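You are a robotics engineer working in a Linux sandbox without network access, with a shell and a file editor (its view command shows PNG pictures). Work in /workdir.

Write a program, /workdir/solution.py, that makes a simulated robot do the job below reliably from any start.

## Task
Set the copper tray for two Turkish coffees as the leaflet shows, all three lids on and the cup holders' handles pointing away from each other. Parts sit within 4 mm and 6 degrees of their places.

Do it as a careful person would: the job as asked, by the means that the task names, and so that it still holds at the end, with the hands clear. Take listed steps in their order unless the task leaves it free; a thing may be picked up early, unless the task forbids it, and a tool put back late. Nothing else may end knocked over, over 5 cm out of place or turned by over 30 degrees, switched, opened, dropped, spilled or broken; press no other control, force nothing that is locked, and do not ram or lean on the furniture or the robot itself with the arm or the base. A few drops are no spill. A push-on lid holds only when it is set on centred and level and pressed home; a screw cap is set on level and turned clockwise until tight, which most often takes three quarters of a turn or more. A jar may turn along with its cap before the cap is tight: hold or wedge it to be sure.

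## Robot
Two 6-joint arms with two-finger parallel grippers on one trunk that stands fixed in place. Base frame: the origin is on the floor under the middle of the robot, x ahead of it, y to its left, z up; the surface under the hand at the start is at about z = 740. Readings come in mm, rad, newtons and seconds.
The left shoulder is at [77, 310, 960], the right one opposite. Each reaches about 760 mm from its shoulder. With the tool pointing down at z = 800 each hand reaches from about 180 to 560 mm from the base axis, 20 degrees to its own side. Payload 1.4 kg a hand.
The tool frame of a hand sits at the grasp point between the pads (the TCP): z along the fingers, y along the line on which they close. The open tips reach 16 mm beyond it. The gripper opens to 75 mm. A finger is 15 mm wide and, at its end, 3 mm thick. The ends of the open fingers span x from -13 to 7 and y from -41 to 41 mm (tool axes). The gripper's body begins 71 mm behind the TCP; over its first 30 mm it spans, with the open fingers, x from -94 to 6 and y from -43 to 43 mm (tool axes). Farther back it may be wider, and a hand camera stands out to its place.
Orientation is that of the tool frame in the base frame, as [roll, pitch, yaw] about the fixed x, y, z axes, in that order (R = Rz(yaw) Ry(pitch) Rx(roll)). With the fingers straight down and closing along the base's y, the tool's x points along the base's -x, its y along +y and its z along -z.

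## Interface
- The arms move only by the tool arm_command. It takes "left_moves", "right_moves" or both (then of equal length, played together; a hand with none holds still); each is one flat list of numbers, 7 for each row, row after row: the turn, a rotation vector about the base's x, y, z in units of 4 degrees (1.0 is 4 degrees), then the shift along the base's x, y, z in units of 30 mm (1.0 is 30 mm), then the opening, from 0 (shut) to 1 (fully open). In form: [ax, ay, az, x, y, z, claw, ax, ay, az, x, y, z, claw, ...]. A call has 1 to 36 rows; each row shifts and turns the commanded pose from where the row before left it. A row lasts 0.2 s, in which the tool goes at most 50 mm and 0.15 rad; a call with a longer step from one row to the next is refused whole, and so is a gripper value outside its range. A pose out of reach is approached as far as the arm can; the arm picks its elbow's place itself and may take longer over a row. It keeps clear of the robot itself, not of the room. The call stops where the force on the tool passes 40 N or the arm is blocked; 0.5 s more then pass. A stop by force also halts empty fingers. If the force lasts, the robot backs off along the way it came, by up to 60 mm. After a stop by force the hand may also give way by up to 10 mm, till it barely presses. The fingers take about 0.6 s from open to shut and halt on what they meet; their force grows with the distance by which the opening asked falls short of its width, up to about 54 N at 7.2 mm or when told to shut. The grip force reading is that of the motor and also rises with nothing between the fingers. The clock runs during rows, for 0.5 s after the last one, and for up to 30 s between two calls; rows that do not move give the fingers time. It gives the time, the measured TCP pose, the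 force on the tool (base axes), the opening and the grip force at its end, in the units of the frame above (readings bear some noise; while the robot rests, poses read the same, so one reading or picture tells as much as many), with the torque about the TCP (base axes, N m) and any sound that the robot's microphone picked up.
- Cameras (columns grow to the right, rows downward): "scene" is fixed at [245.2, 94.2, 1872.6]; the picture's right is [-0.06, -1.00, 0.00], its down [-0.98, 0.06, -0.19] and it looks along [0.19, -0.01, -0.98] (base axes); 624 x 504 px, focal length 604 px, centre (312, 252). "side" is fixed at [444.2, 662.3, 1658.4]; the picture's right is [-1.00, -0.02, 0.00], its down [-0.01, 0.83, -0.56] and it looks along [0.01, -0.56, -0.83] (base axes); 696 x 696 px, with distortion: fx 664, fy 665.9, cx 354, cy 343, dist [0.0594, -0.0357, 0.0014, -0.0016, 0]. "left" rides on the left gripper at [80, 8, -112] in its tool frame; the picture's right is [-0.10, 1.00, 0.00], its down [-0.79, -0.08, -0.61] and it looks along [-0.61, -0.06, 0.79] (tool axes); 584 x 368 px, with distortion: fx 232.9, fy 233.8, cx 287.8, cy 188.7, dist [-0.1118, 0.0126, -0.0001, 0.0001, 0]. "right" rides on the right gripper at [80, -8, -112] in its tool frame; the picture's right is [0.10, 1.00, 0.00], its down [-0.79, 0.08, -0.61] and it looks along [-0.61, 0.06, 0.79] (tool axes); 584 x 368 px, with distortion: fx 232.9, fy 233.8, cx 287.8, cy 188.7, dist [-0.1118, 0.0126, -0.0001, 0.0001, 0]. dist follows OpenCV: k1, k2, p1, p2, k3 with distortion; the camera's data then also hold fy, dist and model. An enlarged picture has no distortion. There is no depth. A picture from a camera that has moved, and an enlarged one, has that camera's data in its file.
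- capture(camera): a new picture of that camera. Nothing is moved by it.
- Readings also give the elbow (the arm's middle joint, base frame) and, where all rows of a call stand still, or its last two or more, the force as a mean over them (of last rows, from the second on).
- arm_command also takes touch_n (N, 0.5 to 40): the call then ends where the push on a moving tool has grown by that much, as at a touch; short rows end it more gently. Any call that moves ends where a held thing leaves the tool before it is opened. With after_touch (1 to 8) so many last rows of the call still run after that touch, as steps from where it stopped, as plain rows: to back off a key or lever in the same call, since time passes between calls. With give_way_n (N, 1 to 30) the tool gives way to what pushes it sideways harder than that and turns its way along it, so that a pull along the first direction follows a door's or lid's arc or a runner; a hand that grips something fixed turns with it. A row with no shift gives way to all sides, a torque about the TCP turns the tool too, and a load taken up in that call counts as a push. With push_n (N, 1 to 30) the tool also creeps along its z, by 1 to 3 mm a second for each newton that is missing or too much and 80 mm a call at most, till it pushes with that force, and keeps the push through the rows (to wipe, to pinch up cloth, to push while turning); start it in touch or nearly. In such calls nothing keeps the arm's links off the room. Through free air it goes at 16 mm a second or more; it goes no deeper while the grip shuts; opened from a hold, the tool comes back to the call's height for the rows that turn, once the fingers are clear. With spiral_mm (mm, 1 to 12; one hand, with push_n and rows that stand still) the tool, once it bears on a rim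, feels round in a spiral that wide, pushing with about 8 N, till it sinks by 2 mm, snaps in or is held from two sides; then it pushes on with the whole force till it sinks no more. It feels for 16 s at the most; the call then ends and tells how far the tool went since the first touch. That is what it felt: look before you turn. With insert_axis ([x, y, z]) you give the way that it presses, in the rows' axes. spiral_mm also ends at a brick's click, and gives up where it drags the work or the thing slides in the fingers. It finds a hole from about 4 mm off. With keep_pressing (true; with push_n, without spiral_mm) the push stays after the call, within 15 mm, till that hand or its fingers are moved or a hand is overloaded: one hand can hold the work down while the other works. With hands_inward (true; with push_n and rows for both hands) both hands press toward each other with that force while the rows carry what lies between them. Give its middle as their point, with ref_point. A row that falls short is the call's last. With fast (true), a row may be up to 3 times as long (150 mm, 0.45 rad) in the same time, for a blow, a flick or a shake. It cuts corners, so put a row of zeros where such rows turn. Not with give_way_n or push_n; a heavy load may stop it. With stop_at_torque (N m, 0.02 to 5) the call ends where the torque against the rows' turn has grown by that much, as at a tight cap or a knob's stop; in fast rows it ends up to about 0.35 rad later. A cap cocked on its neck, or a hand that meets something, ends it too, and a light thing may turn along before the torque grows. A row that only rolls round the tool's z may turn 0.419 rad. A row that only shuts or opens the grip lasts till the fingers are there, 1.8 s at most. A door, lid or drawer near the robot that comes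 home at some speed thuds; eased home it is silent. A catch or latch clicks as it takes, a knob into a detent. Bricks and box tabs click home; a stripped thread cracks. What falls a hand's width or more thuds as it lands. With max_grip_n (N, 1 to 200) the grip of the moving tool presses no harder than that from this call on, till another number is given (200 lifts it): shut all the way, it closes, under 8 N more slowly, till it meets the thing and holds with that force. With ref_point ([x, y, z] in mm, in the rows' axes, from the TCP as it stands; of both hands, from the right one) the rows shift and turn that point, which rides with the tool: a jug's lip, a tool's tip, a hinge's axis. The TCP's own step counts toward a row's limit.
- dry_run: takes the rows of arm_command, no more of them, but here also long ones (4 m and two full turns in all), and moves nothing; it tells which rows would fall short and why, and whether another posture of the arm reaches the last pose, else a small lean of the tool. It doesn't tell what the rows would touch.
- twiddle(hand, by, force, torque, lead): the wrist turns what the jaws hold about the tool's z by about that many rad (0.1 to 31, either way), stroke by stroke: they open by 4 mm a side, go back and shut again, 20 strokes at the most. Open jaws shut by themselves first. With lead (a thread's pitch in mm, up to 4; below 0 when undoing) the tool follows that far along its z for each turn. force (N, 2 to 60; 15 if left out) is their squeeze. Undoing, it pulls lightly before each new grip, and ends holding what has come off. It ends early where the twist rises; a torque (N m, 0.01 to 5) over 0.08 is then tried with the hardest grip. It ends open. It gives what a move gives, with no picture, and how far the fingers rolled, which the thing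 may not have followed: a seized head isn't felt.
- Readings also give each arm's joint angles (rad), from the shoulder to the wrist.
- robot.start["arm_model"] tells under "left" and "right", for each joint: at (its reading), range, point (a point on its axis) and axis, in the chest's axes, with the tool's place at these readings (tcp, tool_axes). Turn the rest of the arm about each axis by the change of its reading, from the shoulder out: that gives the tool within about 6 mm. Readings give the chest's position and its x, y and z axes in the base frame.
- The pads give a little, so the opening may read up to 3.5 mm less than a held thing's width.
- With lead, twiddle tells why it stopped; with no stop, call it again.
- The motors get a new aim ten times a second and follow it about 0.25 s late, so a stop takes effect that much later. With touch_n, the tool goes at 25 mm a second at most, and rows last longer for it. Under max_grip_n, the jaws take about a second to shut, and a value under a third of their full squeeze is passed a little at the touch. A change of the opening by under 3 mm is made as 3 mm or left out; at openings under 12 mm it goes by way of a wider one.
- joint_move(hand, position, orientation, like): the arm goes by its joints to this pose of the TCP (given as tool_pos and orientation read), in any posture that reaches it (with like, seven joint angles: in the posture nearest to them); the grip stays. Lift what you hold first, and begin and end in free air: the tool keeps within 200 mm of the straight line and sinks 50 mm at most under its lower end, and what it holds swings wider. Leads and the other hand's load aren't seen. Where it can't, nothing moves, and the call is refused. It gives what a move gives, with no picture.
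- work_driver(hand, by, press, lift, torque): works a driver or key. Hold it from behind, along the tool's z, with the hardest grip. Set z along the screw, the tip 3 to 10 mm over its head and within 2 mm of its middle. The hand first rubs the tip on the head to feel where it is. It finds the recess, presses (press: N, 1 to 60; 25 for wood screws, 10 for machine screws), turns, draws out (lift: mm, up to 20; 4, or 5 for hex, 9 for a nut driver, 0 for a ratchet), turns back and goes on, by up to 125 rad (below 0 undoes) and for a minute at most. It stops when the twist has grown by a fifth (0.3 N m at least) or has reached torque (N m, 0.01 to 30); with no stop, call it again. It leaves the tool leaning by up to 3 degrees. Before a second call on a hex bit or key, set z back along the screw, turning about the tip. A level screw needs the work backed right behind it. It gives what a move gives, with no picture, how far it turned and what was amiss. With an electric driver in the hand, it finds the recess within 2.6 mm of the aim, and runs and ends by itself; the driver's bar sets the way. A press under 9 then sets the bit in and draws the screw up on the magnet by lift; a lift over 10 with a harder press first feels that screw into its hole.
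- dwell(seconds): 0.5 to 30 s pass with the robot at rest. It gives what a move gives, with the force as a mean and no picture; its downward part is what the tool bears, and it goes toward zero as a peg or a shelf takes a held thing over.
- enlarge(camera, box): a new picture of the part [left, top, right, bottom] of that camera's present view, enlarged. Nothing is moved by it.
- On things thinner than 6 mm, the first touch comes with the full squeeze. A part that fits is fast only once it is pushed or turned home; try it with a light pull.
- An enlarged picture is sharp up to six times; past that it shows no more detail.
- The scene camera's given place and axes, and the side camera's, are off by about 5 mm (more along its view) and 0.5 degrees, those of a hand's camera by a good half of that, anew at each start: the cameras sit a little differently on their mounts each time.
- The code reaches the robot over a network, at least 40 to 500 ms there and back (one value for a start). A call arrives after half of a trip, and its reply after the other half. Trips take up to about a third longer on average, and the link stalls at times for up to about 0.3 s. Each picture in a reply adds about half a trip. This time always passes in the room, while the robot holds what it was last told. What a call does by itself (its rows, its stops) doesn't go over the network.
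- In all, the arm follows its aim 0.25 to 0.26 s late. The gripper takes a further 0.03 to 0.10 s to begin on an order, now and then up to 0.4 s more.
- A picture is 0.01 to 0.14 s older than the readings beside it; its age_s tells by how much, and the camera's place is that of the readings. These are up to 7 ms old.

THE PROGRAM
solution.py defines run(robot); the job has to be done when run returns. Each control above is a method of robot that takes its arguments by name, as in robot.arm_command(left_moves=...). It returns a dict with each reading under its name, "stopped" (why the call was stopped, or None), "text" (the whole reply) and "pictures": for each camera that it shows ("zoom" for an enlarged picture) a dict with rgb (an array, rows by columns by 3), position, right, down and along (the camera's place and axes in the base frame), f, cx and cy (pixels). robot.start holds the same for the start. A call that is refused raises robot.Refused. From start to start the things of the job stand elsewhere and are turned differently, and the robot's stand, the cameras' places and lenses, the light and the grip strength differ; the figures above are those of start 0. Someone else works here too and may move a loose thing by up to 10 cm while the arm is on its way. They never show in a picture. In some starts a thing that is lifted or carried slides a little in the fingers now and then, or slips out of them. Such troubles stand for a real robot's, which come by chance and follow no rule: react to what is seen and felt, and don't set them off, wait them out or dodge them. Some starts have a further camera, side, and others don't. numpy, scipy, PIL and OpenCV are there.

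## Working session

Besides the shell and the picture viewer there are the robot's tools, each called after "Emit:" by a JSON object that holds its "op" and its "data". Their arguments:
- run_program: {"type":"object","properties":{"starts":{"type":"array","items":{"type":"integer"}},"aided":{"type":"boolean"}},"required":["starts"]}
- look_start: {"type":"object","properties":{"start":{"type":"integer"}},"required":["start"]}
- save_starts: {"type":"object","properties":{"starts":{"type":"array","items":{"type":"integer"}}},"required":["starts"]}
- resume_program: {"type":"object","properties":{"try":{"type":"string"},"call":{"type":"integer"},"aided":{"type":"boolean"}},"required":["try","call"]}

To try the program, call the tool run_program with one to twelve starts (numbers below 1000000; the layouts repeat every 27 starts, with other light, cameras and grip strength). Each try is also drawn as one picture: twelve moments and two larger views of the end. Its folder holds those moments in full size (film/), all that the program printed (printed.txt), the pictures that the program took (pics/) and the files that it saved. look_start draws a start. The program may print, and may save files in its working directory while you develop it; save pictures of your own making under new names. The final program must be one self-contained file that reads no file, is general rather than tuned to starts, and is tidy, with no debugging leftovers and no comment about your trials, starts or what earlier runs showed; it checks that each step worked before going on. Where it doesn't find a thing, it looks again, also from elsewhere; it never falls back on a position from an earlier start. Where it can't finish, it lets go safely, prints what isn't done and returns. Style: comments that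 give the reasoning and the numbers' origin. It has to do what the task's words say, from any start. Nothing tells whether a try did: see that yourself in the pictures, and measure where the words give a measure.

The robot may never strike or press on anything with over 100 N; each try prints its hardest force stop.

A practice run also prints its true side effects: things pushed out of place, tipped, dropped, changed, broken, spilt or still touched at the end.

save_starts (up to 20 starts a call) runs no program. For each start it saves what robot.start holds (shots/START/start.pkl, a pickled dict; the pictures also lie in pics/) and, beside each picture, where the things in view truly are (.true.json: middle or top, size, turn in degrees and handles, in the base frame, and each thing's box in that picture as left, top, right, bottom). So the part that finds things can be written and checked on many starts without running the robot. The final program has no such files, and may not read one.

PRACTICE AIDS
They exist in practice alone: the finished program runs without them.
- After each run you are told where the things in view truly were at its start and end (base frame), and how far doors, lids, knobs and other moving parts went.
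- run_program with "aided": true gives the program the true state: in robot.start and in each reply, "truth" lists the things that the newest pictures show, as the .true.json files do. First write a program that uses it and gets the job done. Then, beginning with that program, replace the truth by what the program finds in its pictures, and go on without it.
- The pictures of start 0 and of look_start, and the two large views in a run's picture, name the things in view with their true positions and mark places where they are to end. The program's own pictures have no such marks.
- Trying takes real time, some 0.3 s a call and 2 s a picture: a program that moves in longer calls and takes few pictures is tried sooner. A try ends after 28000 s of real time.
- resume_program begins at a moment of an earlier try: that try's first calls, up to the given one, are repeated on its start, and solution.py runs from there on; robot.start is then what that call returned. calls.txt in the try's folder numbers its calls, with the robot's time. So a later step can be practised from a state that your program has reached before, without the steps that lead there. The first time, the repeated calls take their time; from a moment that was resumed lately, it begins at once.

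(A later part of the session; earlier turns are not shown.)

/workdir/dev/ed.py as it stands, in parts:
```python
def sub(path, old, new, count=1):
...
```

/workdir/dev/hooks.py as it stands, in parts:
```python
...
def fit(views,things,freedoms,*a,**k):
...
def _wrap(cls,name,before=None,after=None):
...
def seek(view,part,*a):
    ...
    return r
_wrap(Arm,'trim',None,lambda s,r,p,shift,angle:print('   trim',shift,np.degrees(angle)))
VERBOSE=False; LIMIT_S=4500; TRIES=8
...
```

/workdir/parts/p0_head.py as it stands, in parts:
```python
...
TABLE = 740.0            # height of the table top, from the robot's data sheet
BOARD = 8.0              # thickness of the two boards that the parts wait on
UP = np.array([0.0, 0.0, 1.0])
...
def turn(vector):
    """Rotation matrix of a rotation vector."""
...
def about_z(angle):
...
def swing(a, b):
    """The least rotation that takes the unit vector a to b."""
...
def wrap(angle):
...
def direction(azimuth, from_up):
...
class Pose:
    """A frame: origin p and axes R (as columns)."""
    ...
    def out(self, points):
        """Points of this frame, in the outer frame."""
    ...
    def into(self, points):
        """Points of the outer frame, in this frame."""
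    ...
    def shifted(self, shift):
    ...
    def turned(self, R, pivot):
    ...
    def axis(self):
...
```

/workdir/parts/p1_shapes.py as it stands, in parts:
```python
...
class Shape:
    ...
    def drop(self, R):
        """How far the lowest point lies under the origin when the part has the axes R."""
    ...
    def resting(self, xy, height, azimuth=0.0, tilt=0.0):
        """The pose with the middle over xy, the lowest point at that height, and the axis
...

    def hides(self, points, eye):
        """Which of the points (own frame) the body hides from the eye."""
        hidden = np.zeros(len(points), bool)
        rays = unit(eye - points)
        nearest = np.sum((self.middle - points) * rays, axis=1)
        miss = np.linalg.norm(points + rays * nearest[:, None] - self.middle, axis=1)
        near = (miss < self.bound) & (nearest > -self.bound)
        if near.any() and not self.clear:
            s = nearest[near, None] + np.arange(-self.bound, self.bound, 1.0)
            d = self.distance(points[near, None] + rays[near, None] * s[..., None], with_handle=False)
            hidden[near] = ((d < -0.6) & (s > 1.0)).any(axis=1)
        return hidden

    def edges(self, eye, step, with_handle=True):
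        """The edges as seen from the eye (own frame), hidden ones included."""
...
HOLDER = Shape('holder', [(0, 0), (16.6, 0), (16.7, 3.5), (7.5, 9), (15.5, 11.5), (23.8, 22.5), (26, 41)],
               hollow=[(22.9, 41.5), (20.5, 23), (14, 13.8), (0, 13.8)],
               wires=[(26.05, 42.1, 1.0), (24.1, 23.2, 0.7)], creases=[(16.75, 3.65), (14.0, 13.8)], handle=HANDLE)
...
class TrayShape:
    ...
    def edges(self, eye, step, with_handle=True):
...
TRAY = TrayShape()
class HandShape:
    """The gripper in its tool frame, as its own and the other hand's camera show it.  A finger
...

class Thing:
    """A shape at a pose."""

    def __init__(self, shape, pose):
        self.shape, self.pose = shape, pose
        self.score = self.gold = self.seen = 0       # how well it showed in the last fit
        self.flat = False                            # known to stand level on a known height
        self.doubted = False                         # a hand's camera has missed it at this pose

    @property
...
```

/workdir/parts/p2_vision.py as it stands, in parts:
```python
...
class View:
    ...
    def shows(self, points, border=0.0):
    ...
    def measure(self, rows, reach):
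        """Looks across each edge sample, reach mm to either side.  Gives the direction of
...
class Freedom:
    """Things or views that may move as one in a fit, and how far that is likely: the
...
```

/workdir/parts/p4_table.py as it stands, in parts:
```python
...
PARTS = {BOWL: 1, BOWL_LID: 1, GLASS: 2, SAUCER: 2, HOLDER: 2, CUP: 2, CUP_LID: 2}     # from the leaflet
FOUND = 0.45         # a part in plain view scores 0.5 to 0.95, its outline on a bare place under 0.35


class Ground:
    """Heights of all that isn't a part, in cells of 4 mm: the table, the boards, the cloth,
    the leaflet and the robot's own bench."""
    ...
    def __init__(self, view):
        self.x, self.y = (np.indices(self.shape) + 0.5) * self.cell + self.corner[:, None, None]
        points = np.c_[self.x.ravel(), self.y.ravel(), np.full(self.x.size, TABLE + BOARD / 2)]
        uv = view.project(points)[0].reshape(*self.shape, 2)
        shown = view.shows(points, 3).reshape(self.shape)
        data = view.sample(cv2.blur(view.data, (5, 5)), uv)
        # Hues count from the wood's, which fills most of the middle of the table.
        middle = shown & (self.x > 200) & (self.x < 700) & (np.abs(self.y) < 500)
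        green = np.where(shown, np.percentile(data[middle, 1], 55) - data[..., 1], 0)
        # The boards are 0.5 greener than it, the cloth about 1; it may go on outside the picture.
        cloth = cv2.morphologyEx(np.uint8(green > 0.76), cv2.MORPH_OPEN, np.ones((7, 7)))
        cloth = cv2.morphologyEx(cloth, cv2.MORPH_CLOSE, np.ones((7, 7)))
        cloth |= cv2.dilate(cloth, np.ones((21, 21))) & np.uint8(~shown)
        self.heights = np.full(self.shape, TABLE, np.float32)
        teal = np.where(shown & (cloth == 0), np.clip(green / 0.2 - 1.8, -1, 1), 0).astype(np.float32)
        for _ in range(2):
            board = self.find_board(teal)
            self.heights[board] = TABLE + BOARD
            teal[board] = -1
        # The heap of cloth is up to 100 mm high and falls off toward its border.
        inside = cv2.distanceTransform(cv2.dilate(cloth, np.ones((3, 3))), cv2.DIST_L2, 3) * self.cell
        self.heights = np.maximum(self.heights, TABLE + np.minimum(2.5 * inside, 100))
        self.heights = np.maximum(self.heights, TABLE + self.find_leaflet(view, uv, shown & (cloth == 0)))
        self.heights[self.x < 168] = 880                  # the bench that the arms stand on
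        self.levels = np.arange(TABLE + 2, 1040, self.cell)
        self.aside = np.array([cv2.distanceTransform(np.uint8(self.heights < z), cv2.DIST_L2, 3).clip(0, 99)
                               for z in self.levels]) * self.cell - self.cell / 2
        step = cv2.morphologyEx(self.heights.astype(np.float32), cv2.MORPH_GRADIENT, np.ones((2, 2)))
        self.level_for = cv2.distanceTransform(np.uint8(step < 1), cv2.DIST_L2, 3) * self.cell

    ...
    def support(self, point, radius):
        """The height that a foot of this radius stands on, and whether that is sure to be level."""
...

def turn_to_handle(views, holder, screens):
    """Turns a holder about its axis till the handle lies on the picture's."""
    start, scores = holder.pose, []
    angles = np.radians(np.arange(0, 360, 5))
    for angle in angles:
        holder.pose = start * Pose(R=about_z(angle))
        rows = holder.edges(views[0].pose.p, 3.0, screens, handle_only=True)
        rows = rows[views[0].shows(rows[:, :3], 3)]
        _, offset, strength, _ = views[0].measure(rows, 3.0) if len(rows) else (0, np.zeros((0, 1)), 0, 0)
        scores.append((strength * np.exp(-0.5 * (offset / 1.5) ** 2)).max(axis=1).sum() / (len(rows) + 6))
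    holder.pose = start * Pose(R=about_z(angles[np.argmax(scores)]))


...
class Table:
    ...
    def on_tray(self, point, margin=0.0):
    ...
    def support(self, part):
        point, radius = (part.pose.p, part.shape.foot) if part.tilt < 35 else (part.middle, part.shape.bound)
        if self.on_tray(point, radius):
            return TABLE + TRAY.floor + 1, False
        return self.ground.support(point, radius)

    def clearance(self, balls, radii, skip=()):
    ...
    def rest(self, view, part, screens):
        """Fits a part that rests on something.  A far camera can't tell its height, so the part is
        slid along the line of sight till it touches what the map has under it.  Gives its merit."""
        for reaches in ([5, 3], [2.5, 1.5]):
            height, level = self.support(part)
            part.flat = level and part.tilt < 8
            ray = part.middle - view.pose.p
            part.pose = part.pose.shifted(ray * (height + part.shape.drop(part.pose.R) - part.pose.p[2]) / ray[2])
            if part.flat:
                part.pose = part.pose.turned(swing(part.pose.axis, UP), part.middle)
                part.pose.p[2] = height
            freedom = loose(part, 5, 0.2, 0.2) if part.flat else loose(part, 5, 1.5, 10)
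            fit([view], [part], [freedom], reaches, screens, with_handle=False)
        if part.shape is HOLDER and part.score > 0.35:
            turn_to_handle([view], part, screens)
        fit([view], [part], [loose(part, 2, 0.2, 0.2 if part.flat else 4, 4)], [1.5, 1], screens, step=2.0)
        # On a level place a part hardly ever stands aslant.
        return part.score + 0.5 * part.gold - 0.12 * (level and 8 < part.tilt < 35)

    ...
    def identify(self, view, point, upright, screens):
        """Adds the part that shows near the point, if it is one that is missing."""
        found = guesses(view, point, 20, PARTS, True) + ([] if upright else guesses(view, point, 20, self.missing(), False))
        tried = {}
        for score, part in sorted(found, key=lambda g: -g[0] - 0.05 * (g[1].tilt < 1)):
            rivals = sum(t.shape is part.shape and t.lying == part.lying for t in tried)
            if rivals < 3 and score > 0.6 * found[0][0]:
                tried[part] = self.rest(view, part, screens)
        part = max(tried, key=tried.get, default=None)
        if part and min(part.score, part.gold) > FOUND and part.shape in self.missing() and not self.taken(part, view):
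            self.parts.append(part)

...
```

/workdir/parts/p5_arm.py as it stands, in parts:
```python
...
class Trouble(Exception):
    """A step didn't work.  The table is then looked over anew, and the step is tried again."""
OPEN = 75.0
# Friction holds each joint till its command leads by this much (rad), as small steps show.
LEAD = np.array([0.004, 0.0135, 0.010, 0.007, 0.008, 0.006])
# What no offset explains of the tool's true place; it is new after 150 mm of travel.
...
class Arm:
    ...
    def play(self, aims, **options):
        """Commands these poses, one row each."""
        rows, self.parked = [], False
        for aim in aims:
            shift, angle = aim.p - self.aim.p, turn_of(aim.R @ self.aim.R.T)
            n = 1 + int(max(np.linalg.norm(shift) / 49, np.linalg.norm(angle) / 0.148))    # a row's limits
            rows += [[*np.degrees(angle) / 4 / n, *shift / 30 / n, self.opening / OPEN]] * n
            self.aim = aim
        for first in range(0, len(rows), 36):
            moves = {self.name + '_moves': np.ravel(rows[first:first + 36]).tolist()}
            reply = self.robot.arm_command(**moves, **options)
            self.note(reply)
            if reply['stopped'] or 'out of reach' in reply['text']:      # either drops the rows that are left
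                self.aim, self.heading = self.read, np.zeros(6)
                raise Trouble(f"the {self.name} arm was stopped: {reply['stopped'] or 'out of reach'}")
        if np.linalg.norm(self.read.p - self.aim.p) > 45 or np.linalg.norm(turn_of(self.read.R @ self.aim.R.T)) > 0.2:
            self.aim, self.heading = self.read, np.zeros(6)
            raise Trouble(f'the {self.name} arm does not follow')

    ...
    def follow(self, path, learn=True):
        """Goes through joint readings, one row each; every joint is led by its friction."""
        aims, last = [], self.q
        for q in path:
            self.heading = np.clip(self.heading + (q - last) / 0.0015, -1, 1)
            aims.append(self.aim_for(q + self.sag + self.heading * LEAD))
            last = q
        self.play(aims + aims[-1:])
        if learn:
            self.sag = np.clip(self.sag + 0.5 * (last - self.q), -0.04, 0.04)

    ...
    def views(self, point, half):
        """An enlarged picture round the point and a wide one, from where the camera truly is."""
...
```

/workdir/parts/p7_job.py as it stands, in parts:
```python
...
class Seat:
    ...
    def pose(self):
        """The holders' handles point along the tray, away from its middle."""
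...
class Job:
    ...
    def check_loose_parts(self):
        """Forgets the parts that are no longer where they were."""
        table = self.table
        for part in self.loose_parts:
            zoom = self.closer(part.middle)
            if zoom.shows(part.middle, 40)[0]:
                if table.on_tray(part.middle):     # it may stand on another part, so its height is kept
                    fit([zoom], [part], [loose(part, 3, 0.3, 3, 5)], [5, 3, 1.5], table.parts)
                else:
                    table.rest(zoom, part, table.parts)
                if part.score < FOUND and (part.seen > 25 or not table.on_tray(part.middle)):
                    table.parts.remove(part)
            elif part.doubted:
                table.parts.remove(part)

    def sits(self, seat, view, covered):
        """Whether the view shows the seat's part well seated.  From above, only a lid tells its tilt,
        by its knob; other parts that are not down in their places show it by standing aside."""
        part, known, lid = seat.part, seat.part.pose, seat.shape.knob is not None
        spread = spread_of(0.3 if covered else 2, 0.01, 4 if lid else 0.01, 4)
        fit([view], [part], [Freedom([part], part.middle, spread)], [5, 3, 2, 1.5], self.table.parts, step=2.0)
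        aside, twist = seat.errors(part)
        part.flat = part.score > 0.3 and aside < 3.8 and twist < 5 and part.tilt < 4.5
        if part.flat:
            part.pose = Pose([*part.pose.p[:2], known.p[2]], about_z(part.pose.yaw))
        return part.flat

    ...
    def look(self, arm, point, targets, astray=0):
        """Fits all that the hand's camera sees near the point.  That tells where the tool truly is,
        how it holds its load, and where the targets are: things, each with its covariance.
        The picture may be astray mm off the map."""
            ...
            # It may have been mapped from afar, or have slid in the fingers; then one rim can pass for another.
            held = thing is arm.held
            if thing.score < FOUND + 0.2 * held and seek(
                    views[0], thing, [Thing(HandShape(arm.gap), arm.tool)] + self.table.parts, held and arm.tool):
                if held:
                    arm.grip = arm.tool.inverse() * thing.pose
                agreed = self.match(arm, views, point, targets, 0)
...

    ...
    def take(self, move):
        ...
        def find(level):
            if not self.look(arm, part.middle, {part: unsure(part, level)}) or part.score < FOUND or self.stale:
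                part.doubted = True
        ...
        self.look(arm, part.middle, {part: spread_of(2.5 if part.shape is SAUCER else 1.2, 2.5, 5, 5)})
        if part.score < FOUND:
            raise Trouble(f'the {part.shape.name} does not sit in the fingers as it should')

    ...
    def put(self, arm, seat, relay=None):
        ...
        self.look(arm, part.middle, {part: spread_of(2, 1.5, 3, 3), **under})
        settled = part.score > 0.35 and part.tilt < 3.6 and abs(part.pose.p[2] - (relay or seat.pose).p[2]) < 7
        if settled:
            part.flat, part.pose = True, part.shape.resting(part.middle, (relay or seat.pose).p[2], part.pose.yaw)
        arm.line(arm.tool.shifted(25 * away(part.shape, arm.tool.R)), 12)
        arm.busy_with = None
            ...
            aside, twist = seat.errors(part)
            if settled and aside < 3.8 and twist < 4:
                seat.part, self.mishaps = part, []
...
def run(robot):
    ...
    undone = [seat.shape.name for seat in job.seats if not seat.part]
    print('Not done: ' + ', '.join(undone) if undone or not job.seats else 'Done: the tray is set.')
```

```bash
cd /workdir; cat parts/p6_plan.py; sed -n 1,99p parts/p0_head.py; cat dev/t24.py dev/t25.py; cp -r parts parts_bak4
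```

```text
# ------------------------------------------------------------------ choosing grasps and ways

class Hold:
    """How a part is held: at a point of its frame, where it is so wide, and with that point so far
    along the tool's z.  The fingers open by room to each side.  Till it is down to entry mm over
    its seat, the part is still free to move sideways."""

    def __init__(self, point, width, along, room, entry=7.0, taper=0.0):
        self.point, self.width, self.along = np.array(point, float), width, along
        self.entry, self.taper = entry, taper
        self.opening = min(OPEN, width + 2 * room)
        self.narrow = min(self.opening, max(18.0, width + 1.2 * room))       # where there is little room

    def fits(self, gap):
        """Whether fingers shut to this gap have the part between them.  The pads give by up to 3.5 mm."""
        return max(self.width - self.taper - 4.5, 1.2) < gap < self.width + 3


HOLDS = {
    # Vessels are held by the rim.  Only 19 mm of a cup stand out of its holder.
    BOWL: Hold([0, 0, 43], 59.7, 2, 9), GLASS: Hold([0, 0, 70], 45.6, -4, 10, taper=7),
    HOLDER: Hold([0, 0, 41], 54.0, 2, 9), CUP: Hold([0, 0, 44], 50.6, 3, 10, entry=19),
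    # Lids are held by the knob.
    BOWL_LID: Hold([0, 0, 46], 11.4, 6, 12), CUP_LID: Hold([0, 0, 35], 11.4, 6, 12),
    # A saucer is wider than the hand opens, so its edge is pinched from above and below, 11 mm deep.
    SAUCER: Hold([0, 45.6, 14.5], 2.6, HandShape.tip - 11, 7.7)}
WALL = math.radians(22)      # the slope of a saucer's wall
HOVER = 55.0                 # the first look at a part is from this far
RELAY = 8.0                  # the cost of setting a part down on the way


class Stance:
    """How a grip stands to a resting part: turned about the part's axis.  The hand can't lie as
    flat as a saucer's wall, so there it is steeper by a slant, and the pinch tips the saucer by as
    much.  open places the grip while the fingers are open, shut places the part while it is held."""

    def __init__(self, azimuth, slant=0.0):
        self.slant = slant
        self.open = self.shut = Pose(R=about_z(azimuth))
        if slant:                      # the lower fingertip has to clear the ground, so it stays 3.5 mm off the rim
            hold, tip = HOLDS[SAUCER], turn([slant, 0, 0])
            aside = (hold.opening / 2 - 3.5) * np.array([0, -math.sin(WALL), math.cos(WALL)])
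            self.open = self.open * Pose(aside).turned(tip, hold.point)
            self.shut = self.shut * Pose().turned(tip, np.array([0, -SAUCER.foot, 0]))


TURNS = [Stance(a) for a in np.radians(np.arange(0, 360, 5))]
SLANTS = [Stance(a, s) for a in np.radians(np.arange(0, 360, 10)) for s in np.radians([8, 15, 22, 29])]


def stances_of(shape):
    return SLANTS if shape is SAUCER else TURNS


def opening_for(shape, pose):
    """Beside a lying part, a leaning hand's lower finger is soon down on the table."""
    return HOLDS[shape].opening if pose.axis[2] > 0.7 else HOLDS[shape].width + 8


def grips_of(shape, upright):
    """Poses of the tool in the part's frame, with the hand leaning by various angles.  The tips
    reach only 6 mm past the axis of a lying part."""
    hold = HOLDS[shape]
    along = hold.along if upright else HandShape.tip - 6
    if shape is SAUCER:                # either finger may be the upper one
        return [Pose(hold.point - R @ [0.5, 0, hold.along], R)
                for tilt in np.radians([-30, -15, 0, 15, 30]) for flip in (0, math.pi)
                for R in [turn([WALL - math.pi / 2, 0, 0]) @ lean(0, tilt) @ about_z(flip)]]
    grips = []
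    for tilt in np.radians(np.arange(-60, 61, 7.5) if upright else np.arange(-160, 161, 10)):
        # From the side a glass is held lower; one that lies far off may be in reach only at its foot.
        lowers = [0] if shape is not GLASS else [18 * abs(math.sin(tilt))] if abs(tilt) < 1.6 else [18, 56]
        grips += [Pose(hold.point - lower * UP - lean(0, tilt) @ [-1, 0, along], lean(0, tilt)) for lower in lowers]
    return grips


def away(shape, R):
    """The way in which the empty hand comes to a part and leaves it: half up and half along the
    fingers; from under a saucer's rim only along the fingers."""
    up = UP - R[..., 2:, 1] * R[..., 1]            # as far as that isn't toward a finger
    return unit(up * (shape is not SAUCER) - R[..., 2])


def grasp_costs(table, arm, part, pose, grips, opening, stances):
    """How awkward it is to hold the part at that pose, for each grip and each stance.  Infinite
    where the arm doesn't reach or the hand would touch something."""
    frames = [pose * stance.open for stance in stances]
    axes = np.array([frame.R for frame in frames])
    R = axes @ np.array([grip.R for grip in grips])[:, None]
    p = np.einsum('sij,gj->gsi', axes, np.array([grip.p for grip in grips])) + [frame.p for frame in frames]
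    ways = np.stack([p + d * away(part.shape, R) for d in (0, 12, 30, HOVER)] + [p + d * UP for d in (15, 35)])
    slack = arm.joints(ways, np.broadcast_to(R, (len(ways), *R.shape)))[1].min(axis=0)
    balls = HandShape(opening).balls(arm.mount.p)
    gap = np.where((slack > 0.04) & (R[..., 2, 2] < -0.3), np.inf, -1.0)
    if part.shape is HOLDER:           # the pads shut at least 30 degrees away from the handle
        gap[np.abs(R[..., 1] @ pose.R[:, 0]) > 0.88] = -1

    def narrow(way, rows, room):
        good = gap > 1
        if good.any():
            centres = way[good, None] + rows[:, :3] @ R[good].transpose(0, 2, 1)
            gap[good] = np.minimum(gap[good], room(centres, rows[:, 3]))
    # The hand's body keeps off the part itself.  At a saucer or a lying part the tips may all but touch the ground.
    narrow(p, balls[balls[:, 2] < -25], lambda c, r: 8 + (part.shape.distance(pose.into(c), False) - r).min(axis=1))
    for way in ways[:2] if part.shape is HOLDER else []:
        narrow(way, balls[balls[:, 2] > -35], lambda c, r: handle_distance(pose.into(c)).min(axis=1) - 3)
    tips = (balls[:, 2] > -5) & (part.shape is SAUCER or pose.axis[2] < 0.7)
    if tips.any():
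        narrow(p, balls[tips], lambda c, r: (table.clearance(c, r, [part]) + 2) ** 3 / 2 + 1)
    for way in ways:
        narrow(way, balls[~tips], lambda c, r: table.clearance(c, r, [part]))
    tilt, slant = np.arccos(np.clip(-R[..., 2, 2], -1, 1)), np.array([stance.slant for stance in stances])
    cost = ((tilt / 0.75) ** 2 + (slant / 0.35) ** 2 + (np.maximum(0.3 - slack, 0) / 0.18) ** 2
            + (np.maximum(14 - gap, 0) / 7) ** 2 + (np.maximum(5 - gap, 0) / 2) ** 2)
    return np.where(gap > 1, cost, np.inf)


def free_spots(table, part):
    """Level places near the robot with room for the part and the fingers, well apart."""
    x, y = np.mgrid[240:580:20, -380:381:20].reshape(2, -1)
    points = np.c_[x, y, np.full(len(x), TABLE)].astype(float)
    room = np.full(len(points), 110.0)
    for other in table.parts:
        if other is not part:
            room = np.minimum(room, np.linalg.norm((points - other.middle)[:, :2], axis=1) - other.shape.bound)
    spots = []
    for k in np.argsort(-room + 0.2 * np.abs(x - 340), kind='stable'):
        point, radius = points[k], part.shape.bound
        point[2], level = table.ground.support(point, radius)
        if (level and room[k] > radius + 20 and not table.on_tray(point, radius + 10) and len(spots) < 9
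                and all(np.linalg.norm(point - spot) > 100 for spot in spots)):
            spots.append(point)
    return spots


def relay_poses(table, part):
    """Ways to set the part down on the table: standing, or lying as it does, turned any way."""
    poses = []
    for spot in free_spots(table, part):
        poses.append(Pose(spot))
        if part.lying:
            for stance in TURNS[::9]:
                pose = Pose(R=stance.open.R @ part.pose.R)
                poses.append(pose.shifted([*(spot - pose.out(part.shape.middle))[:2], spot[2] + part.shape.drop(pose.R)]))
    return poses


class Move:
    """One carrying of a part: the arm, its grip and stance, and a place on the table (None for the seat)."""

    def __init__(self, cost, part, arm, grip, stance, relay):
        self.cost, self.part, self.arm, self.grip, self.stance, self.relay = cost, part, arm, grip, stance, relay


def first_move(table, arms, part, goal, relays=True):
    """The first move of the least awkward way to bring a part to the goal, or just out of the way
    if there is none.  A part that lies, or that no one grasp takes to its seat, is set down on the
    table once or twice on the way."""
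    grips, stances, hold = grips_of(part.shape, not part.lying), stances_of(part.shape), HOLDS[part.shape]

    def costs(pose, opening):
        return np.array([grasp_costs(table, arm, part, pose, grips, opening, stances) for arm in arms])

    def kept(cost):
        """A round part may be let go in any stance; a holder keeps the one it is taken with."""
        return cost if part.shape is HOLDER else cost.min(axis=-1, keepdims=True)

    def move(total, relay):
        a, g, s = np.unravel_index(total.argmin(), total.shape)
        return Move(total.min(), part, arms[a], grips[g], stances[s], relay)
    take = costs(part.pose, opening_for(part.shape, part.pose))
    put = kept(costs(goal, hold.narrow) if goal else take + np.inf)
    best = move(take + put, None)
    if best.cost < RELAY + 2 or not relays or not np.isfinite(take).any():
        return best
    poses, stops = [], []
    for pose in relay_poses(table, part):
        cost = costs(pose, opening_for(part.shape, pose))
        for t in range(0, len(TURNS), 6) if part.shape is HOLDER and pose.axis[2] > 0.99 else [0]:
            poses.append(pose * TURNS[t].open)
            stops.append(kept(np.roll(cost, -t, axis=-1)))
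    if not stops:
        return best
    flat = np.array(stops).reshape(len(stops), -1)
    onward = RELAY + (flat + put.ravel()).min(axis=1) if goal else np.zeros(len(stops))
    onward = np.minimum(onward, [RELAY + ((flat + stop).min(axis=1) + onward).min() for stop in flat])
    return min([best] + [move(take + stop + rest, pose) for pose, stop, rest in zip(poses, stops, onward)],
               key=lambda m: m.cost)


def raised(arm, pose, height):
    """The pose lifted to that height, and drawn toward the shoulder where it would be out of reach."""
    if height <= pose.p[2]:
        return pose
    inward = unit((shoulder(arm.side) - pose.p) * [1, 1, 0])
    p = np.array([*pose.p[:2], height]) + np.arange(0, 160, 10)[:, None] * inward
    slack = arm.joints(p, np.broadcast_to(pose.R, (len(p), 3, 3)))[1]
    return Pose(p[np.argmax(np.minimum(slack, 0.04))], pose.R)


def way_to(table, arm, goal):
    """Rows of joint readings from the present pose up, across and down to the goal, as low as
    leaves 20 mm of room.  The joints turn evenly on the way across, so all of it is in reach."""
    balls = HandShape(max(arm.gap, arm.opening)).balls(arm.mount.p)
    if arm.held:
        load = arm.grip.out(arm.held.shape.hull_points())
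        balls = np.vstack([balls, np.c_[load, np.zeros(len(load))]])

    def room(poses):
        if table is None:
            return math.inf
        return table.clearance(np.array([pose.out(balls[:, :3]) for pose in poses]), balls[:, 3], [arm.held]).min()
    wanted, ways = min(20, room([arm.tool, goal]) - 2), []
    # The empty hand flies higher than any loose part stands, since one may have been moved.
    lowest = max(min(arm.tool.p[2], goal.p[2]), 0 if arm.held else TABLE + 120)
    for height in np.arange(min(lowest, 1020), 1030, 15):
        first, last = raised(arm, arm.tool, height), raised(arm, goal, height)
        across = []
        for share, q in zip(np.linspace(0, 1, 24), np.linspace(*arm.readings_for([first, last]), 24)):
            pose = arm.tool_at(q)
            if arm.held:               # the load doesn't swing out of its tilt
                axis = unit(((1 - share) * first.R + share * last.R) @ arm.grip.axis)
                level = pose.turned(swing(pose.R @ arm.grip.axis, axis), pose.p)
                pose = level if axis[2] > 0.9 and arm.joints(level.p, level.R)[1] > 0 else pose
            across.append(raised(arm, pose, height))
        legs = [[arm.tool, first], across, [last, goal]]
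        gap = min(room([pose for leg in legs for pose in eased(leg, 15)]) - wanted, room(across[5:-5]) - 20)
        ways.append((gap, legs))
        if gap >= 0:
            break
    legs = max(ways, key=lambda way: way[0])[1]
    return arm.readings_for([pose for leg in legs for pose in eased(leg, 28 if arm.held else 40)])
"""Sets the copper tray for two Turkish coffees, in the order of the leaflet.

Every part is a body of revolution with gold rims or a gold knob, so it is found by
laying the edges of its known shape onto the pictures.  The scene camera gives a map
of the table.  The hand's camera then sees the part, the fingers and the seat in one
picture, which takes the arm's own errors out of each grasp and each setting down.
Lengths are in mm, angles in rad unless a name or a comment says degrees.
"""
import math
from contextlib import suppress
from functools import cached_property, partial

import cv2
import numpy as np
from scipy.linalg import block_diag
from scipy.spatial.transform import Rotation

TABLE = 740.0            # height of the table top, from the robot's data sheet
BOARD = 8.0              # thickness of the two boards that the parts wait on
UP = np.array([0.0, 0.0, 1.0])


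# ------------------------------------------------------------------ small geometry

def unit(v):
    v = np.asarray(v, float)
    return v / np.maximum(np.linalg.norm(v, axis=-1, keepdims=True), 1e-12)


def turn(vector):
    """Rotation matrix of a rotation vector."""
    return cv2.Rodrigues(np.asarray(vector, float))[0]


def turn_of(matrix):
    """Rotation vector of a rotation matrix."""
    return Rotation.from_matrix(matrix).as_rotvec()


def about_z(angle):
    c, s = math.cos(angle), math.sin(angle)
    return np.array([[c, -s, 0.0], [s, c, 0.0], [0.0, 0.0, 1.0]])


def swing(a, b):
    """The least rotation that takes the unit vector a to b."""
    axis = np.cross(a, b)
    sine = np.linalg.norm(axis)
    if sine < 1e-9:
        axis = np.cross(a, [1.0, 0.0, 0.0] if abs(a[0]) < 0.9 else [0.0, 1.0, 0.0])
    return turn(unit(axis) * math.atan2(sine, np.dot(a, b)))


def degrees_between(a, b):
    return math.degrees(math.acos(np.clip(np.dot(a, b), -1.0, 1.0)))


def wrap(angle):
    return (angle + math.pi) % (2 * math.pi) - math.pi


def direction(azimuth, from_up):
    s = math.sin(from_up)
    return np.array([s * math.cos(azimuth), s * math.sin(azimuth), math.cos(from_up)])


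class Pose:
    """A frame: origin p and axes R (as columns)."""

    def __init__(self, p=(0.0, 0.0, 0.0), R=np.eye(3)):
        self.p, self.R = np.array(p, float), np.array(R, float)

    def __mul__(self, other):
        return Pose(self.p + self.R @ other.p, self.R @ other.R)

    def inverse(self):
        return Pose(-self.R.T @ self.p, self.R.T)

    def out(self, points):
        """Points of this frame, in the outer frame."""
        return np.asarray(points, float) @ self.R.T + self.p

    def into(self, points):
        """Points of the outer frame, in this frame."""
        return (np.asarray(points, float) - self.p) @ self.R

    def shifted(self, shift):
        return Pose(self.p + shift, self.R)

    def turned(self, R, pivot):
        return Pose(pivot + R @ (self.p - pivot), R @ self.R)

    @property
    def axis(self):
        return self.R[:, 2]

    @property
    def yaw(self):
        return math.atan2(self.R[1, 0], self.R[0, 0])
from dumps import *
ims=[]
for f in ['029_start9/dump/039','029_start20/dump/045','029_start20/dump/046']:
    d=load(f'/workdir/runs/{f}.pkl'); g=[t for t in d['T'] if t.info['target']][0]; v=d['V'][0]
    p,t=truth_of(d,g); print(f,g.middle,g.pose.axis,t and (t['centre'],t['yaw'],t['tilt']),'eye',v.pose.p, 'view vs axis',degrees_between(unit(g.middle-v.pose.p),g.pose.axis))
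    w=v.facing(g.middle,45,4.5)
    ims.append(np.vstack([w.rgb,draw(w,[g],step=3)]))
cv2.imwrite('/workdir/pics/a.png',np.hstack(ims)[...,::-1])
from dumps import *
for s in PARTS: print(s.name,np.degrees(s.rests))
rng=np.random.default_rng(0)
for f in ['029_start9/dump/039','029_start20/dump/045','029_start20/dump/046']:
    d=load(f'/workdir/runs/{f}.pkl'); g=[t for t in d['T'] if t.info['target']][0]; V=d['V']
    az=math.atan2(g.pose.axis[1],g.pose.axis[0]); m=g.middle
    def tr(off):
        t=Thing(GLASS,GLASS.resting(m[:2]+off,740,az,GLASS.rests[2]))
        fit(V,[t],[Freedom([t],t.middle,spread_of(4,1,0.01,6))],np.geomspace(10,1.5,5),[d['hand']]); return t
    print(f,[(round(t.score,2),round(t.gold,2),(t.middle-m).round(1).tolist()) for t in map(tr,[[0,0],[3,3],[-3,3],[-4,-4]])])
    for r in (12,20,35,60):
        print(r,np.sort([tr(r*direction(a,math.pi/2)[:2]).score for a in np.arange(10)*.628]))
```

```bash
cd /workdir/dev; cat > e1.py <<'EOF'
from ed import sub
sub(5,'''            rows += [[*np.degrees(angle) / 4 / n, *shift / 30 / n, self.opening / OPEN]] * n
            self.aim = aim
''','''            # The robot rounds each row to 0.1 mm and 0.01 degrees, which must not add up.
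            shift, degrees = np.round(shift / n, 1), np.round(np.degrees(angle) / n, 2)
            rows += [[*degrees / 4, *shift / 30, self.opening / OPEN]] * n
            self.aim = Pose(self.aim.p + n * shift, turn(n * np.radians(degrees)) @ self.aim.R)
''')
sub(5,'LEAD = np.array([0.004, 0.0135, 0.010, 0.007, 0.008, 0.006])','LEAD = np.array([0.0045, 0.016, 0.007, 0.008, 0.007, 0.006])')
sub(5,'self.sag = np.clip(self.sag + 0.5 * (last - self.q), -0.04, 0.04)','self.sag = np.clip(self.sag + 0.35 * (last - self.q), -0.03, 0.03)')

sub(1,'''    def hides(self, points, eye):
        return self.shape.hides(self.pose.into(points), self.pose.into(eye))
''','''    @property
    def found(self):
        """Seen along its axis, a lying glass shows little but its far rim."""
        return self.score > FOUND - 0.06 * (self.shape.clear and self.lying)

    def settle(self, height, within):
        """Lays the part on a level at that height, if it is within so many degrees of a way to rest
        there.  A lying holder may be propped up by its handle."""
        tilt, (x, y, _) = math.radians(self.tilt), self.pose.axis
        rest = min(self.shape.rests, key=lambda rest: abs(rest - tilt))
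        self.flat = abs(rest - tilt) < math.radians(within) and not (self.shape.handle and self.lying)
        if self.flat:
            self.pose = self.pose.turned(swing(self.pose.axis, direction(math.atan2(y, x), rest)), self.middle)
            self.pose.p[2] = height + self.shape.drop(self.pose.R)

    def hides(self, points, eye):
        return self.shape.hides(self.pose.into(points), self.pose.into(eye))
''')
sub(4,'''FOUND = 0.45         # a part in plain view scores 0.5 to 0.95, its outline on a bare place under 0.35
''','')
sub(1,'''class Thing:
''','''FOUND = 0.45         # a part in plain view scores 0.5 to 0.95, its outline on a bare place under 0.35


class Thing:
''')
sub(4,'''        point, radius = (part.pose.p, part.shape.foot) if part.tilt < 35 else (part.middle, part.shape.bound)
        if self.on_tray(point, radius):
            return TABLE + TRAY.floor + 1, False
        return self.ground.support(point, radius)
''','''        """The height that a part rests on, and whether that is sure to be level.  A lying part touches
        along a line under its axis."""
        ends, radius = ([0], part.shape.foot) if part.tilt < 35 else ([0, part.shape.height], 3.0)
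        points = part.pose.out(np.outer(ends, UP))
        if any(self.on_tray(point, part.shape.foot) for point in points):
            return TABLE + TRAY.floor + 1, False
        supports = {self.ground.support(point, radius) for point in points}
        return supports.pop() if len(supports) == 1 else (TABLE + BOARD / 2, False)
''')
sub(4,'''            part.flat = level and part.tilt < 8
            ray = part.middle - view.pose.p
            part.pose = part.pose.shifted(ray * (height + part.shape.drop(part.pose.R) - part.pose.p[2]) / ray[2])
            if part.flat:
                part.pose = part.pose.turned(swing(part.pose.axis, UP), part.middle)
                part.pose.p[2] = height
''','''            ray = part.middle - view.pose.p
            part.pose = part.pose.shifted(ray * (height + part.shape.drop(part.pose.R) - part.pose.p[2]) / ray[2])
            part.settle(height, 8 * level)
''')
sub(4,'''            turn_to_handle([view], part, screens)
''','''            turn_to_handle(view, part, screens)
''')
sub(4,'''def turn_to_handle(views, holder, screens):
    """Turns a holder about its axis till the handle lies on the picture's."""
    start, scores = holder.pose, []
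    angles = np.radians(np.arange(0, 360, 5))
    for angle in angles:
        holder.pose = start * Pose(R=about_z(angle))
        rows = holder.edges(views[0].pose.p, 3.0, screens, handle_only=True)
        rows = rows[views[0].shows(rows[:, :3], 3)]
        _, offset, strength, _ = views[0].measure(rows, 3.0) if len(rows) else (0, np.zeros((0, 1)), 0, 0)
        scores.append((strength * np.exp(-0.5 * (offset / 1.5) ** 2)).max(axis=1).sum() / (len(rows) + 6))
    holder.pose = start * Pose(R=about_z(angles[np.argmax(scores)]))
''','''def turn_to_handle(view, holder, screens):
    """Turns a holder about its axis if the picture shows its handle clearly elsewhere, and tells
    whether it did.  Each sample that is found speaks for a turn, each that isn't against it: a
    handle in plain view gathers 5 or more that way, other edges under 2."""
    start, evidence = holder.pose, []
    poses = [start * Pose(R=about_z(angle)) for angle in np.radians(np.arange(0, 360, 3))]
    for holder.pose in poses:
        rows = holder.edges(view.pose.p, 3.0, screens, handle_only=True)
        rows = rows[view.shows(rows[:, :3], 3)]
        _, offset, strength, _ = view.measure(rows, 3.0) if len(rows) else (0, np.zeros((0, 1)), 0, 0)
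        evidence.append(((strength * np.exp(-0.5 * offset ** 2)).max(axis=1) - 0.35).sum())
    holder.pose = poses[np.argmax(evidence)] if max(evidence) > max(evidence[0] + 3, 2) else start
    return holder.pose is not start
''')
EOF
python e1.py; cat dumps.py; cat core.py | head -30; cat ed.py
```

```text
from core import *
SH={s.name:s for s in list(PARTS)+[TRAY]}
TN={v:k for k,v in NAMES.items()}
def load(f):
    d=pickle.load(open(f,'rb'))
    d['V']=[View(dict(rgb=cv2.imdecode(v['png'],1),f=v['f'][0],fy=v['f'][1],cx=v['c'][0],cy=v['c'][1],dist=v['dist'],right=v['R'][:,0],down=v['R'][:,1],along=v['R'][:,2],position=v['p']),Pose(v['p'],v['R'])) for v in d['views']]
    d['T']=[]
    for t in d['things']:
        th=Thing(SH[t['name']],Pose(t['p'],t['R'])); th.flat=t['flat']; th.info=t; th.score=t['score']; d['T'].append(th)
    d['hand']=Thing(HandShape(d['gap']),Pose(*d['tool']))
    return d
def truth_of(d,th):
    c=[t for t in d['truth'] or [] if t['name']==TN[th.shape]]
    if not c: return None,None
    def mid(t):
        p=np.array(t['centre'],float)
        return p-9.5*about_z(math.radians(t['yaw']))[:,0]*(th.shape is HOLDER)
    t=min(c,key=lambda t:np.linalg.norm(mid(t)-th.middle))
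    return (mid(t),t) if np.linalg.norm(mid(t)-th.middle)<22 else (None,None)
import sys,pickle,glob,time; sys.path.insert(0,'/workdir/dev')
import build as _b
for _f in sorted(glob.glob('/workdir/parts/p*.py')): exec(compile(open(_f).read(),_f,'exec'),globals())
from mont import mont
np.set_printoptions(precision=2,suppress=True,linewidth=170)
NAMES={'metal saucer':SAUCER,'cup holder':HOLDER,'porcelain cup':CUP,'small cup lid':CUP_LID,'small water glass':GLASS,'footed sweet bowl':BOWL,'large sweet lid':BOWL_LID,'copper coffee tray':TRAY}
def from_truth(t):
    sh=NAMES[t['name']]; R=about_z(np.radians(t['yaw'])); c=np.array(t['centre'])
    if sh is TRAY: return Thing(sh,Pose([c[0],c[1],740],R))
    if sh is HOLDER: c=c-R[:,0]*9.5
    return Thing(sh,Pose(c-[0,0,sh.height/2] if t['tilt'] else [c[0],c[1],t['foot_top_z'][0]],R))
def draw(view,things,screens=(),k=1,step=2.0,im=None):
    im=cv2.resize(view.rgb,None,fx=k,fy=k,interpolation=cv2.INTER_CUBIC) if im is None else im
    for t in things:
        rows=t.edges(view.pose.p,step,screens)
        if not len(rows): continue
        uv,n,sc,_=view.across(rows); uv=uv+n*(rows[:,10]*sc*(rows[:,9]==PLAIN))[:,None]
        for (u,v),kind,ok in zip(uv*k,rows[:,9],view.shows(rows[:,:3])):
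            if ok: cv2.circle(im,(int((u-.5)*16),int((v-.5)*16)),14,[(0,255,0),(0,0,255),(255,0,255)][int(kind)],-1,cv2.LINE_AA,4)
    return im
def sub(path, old, new, count=1):
    path='/workdir/'+({'0':'parts/p0_head.py','1':'parts/p1_shapes.py','2':'parts/p2_vision.py','3':'parts/p3_kin.py','4':'parts/p4_table.py','5':'parts/p5_arm.py','6':'parts/p6_plan.py','7':'parts/p7_job.py','H':'dev/hooks.py'}.get(str(path),path))
    s=open(path).read()
    assert s.count(old)>=1, (path, old)
    assert count!=1 or s.count(old)==1, ('many', old)
    open(path,'w').write(s.replace(old,new))
```

```bash
cd /workdir/dev; cat > e2.py <<'EOF'
from ed import sub
sub(4,'''def turn_to_handle(view, holder, screens):
    """Turns a holder about its axis if the picture shows its handle clearly elsewhere, and tells
    whether it did.  Each sample that is found speaks for a turn, each that isn't against it: a
    handle in plain view gathers 5 or more that way, other edges under 2."""
''','''def turn_to_handle(view, holder, screens, known=True):
    """Turns a holder about its axis to where the picture shows its handle, and tells whether it did.
    Each sample that is found speaks for a turn, each that isn't against it: a handle in plain view
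    gathers 5 or more that way, other edges under 2.  A known turn yields only to a clear case."""
''')
sub(4,'''    holder.pose = poses[np.argmax(evidence)] if max(evidence) > max(evidence[0] + 3, 2) else start
''','''    holder.pose = start if known and max(evidence) < max(evidence[0] + 3, 2) else poses[np.argmax(evidence)]
''')
sub(4,'turn_to_handle(view, part, screens)','turn_to_handle(view, part, screens, known=False)')
sub(4,'''        if part and min(part.score, part.gold) > FOUND and''','''        if part and part.found and part.gold > FOUND and''')
sub(7,'''                if part.score < FOUND and (part.seen > 25''','''                if not part.found and (part.seen > 25''')
sub(7,'''        fit([view], [part], [Freedom([part], part.middle, spread)], [5, 3, 2, 1.5], self.table.parts, step=2.0)
''','''        for _ in range(2):
            fit([view], [part], [Freedom([part], part.middle, spread)], [5, 3, 2, 1.5], self.table.parts, step=2.0)
            if not (seat.shape is HOLDER and turn_to_handle(view, part, self.table.parts)):
                break
''')
sub(7,'''            held = thing is arm.held
            if thing.score < FOUND + 0.2 * held and seek(
                    views[0], thing, [Thing(HandShape(arm.gap), arm.tool)] + self.table.parts, held and arm.tool):
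                if held:
''','''            held, screens = thing is arm.held, [Thing(HandShape(arm.gap), arm.tool)] + self.table.parts
            moved = thing.score < FOUND + 0.2 * held and seek(views[0], thing, screens, held and arm.tool)
            if thing.shape is HOLDER and thing.found and turn_to_handle(views[0], thing, screens) or moved:
                if held:
''')
sub(7,'''or part.score < FOUND or self.stale:''','''or not part.found or self.stale:''')
sub(7,'''        if part.score < FOUND:
            raise Trouble(f'the {part.shape.name} does not sit''','''        if not part.found:
            raise Trouble(f'the {part.shape.name} does not sit''')
sub(7,'''        settled = part.score > 0.35 and part.tilt < 3.6 and abs(part.pose.p[2] - (relay or seat.pose).p[2]) < 7
        if settled:
            part.flat, part.pose = True, part.shape.resting(part.middle, (relay or seat.pose).p[2], part.pose.yaw)
''','''        goal = relay or seat.pose
        if part.score > 0.35 and abs(part.pose.p[2] - goal.p[2]) < 7:
            part.settle(goal.p[2] - part.shape.drop(goal.R), 10 if relay else 3.6)
''')
sub(7,'''            if settled and aside < 3.8 and twist < 4:''','''            if part.flat and aside < 3.8 and twist < 4:''')
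sub(7,'''    print('Not done: ' + ', '.join(undone) if undone or not job.seats else 'Done: the tray is set.')''',
'''    if undone or not job.seats:
        print('Not done: ' + (', '.join(undone) or 'everything, as the tray was not found'))
    else:
        print('Done: the tray is set.')''')
sub('H','''_wrap(Arm,'trim',None''','''_tth=turn_to_handle
def turn_to_handle(view,h,screens,known=True):
    p=h.pose; r=_tth(view,h,screens,known)
    if r and known: print('HANDLE turned by',round(math.degrees(wrap(h.pose.yaw-p.yaw))))
    return r
_wrap(Arm,'trim',None''')
EOF
python e2.py; python build.py dev; cat build.py; grep -n "log.txt" hooks.py build.py
```

```text
2123 lines
import glob,sys
def source(upto=None):
    return ''.join(open(f).read() for f in sorted(glob.glob('/workdir/parts/p*.py')) if upto is None or f.split('/')[-1]<upto)
if __name__=='__main__':
    s=source()
    if 'dev' in sys.argv:
        s+=open('/workdir/dev/hooks.py').read()+'''
_run2=run
def run(robot):
    import contextlib
    with open('log.txt','w',buffering=1) as f, contextlib.redirect_stdout(f):
        try: _run2(robot)
        except Exception: traceback.print_exc(file=f)
    print(''.join(l[:200] for l in open('log.txt') if l.startswith(('!','real','Trouble','Done','Not done')) or 'Error' in l or 'Trouble:' in l))
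'''
    open('/workdir/solution.py','w').write(s); print(len(s.splitlines()),'lines')
build.py:11:    with open('log.txt','w',buffering=1) as f, contextlib.redirect_stdout(f):
build.py:14:    print(''.join(l[:200] for l in open('log.txt') if l.startswith(('!','real','Trouble','Done','Not done')) or 'Error' in l or 'Trouble:' in l))
```

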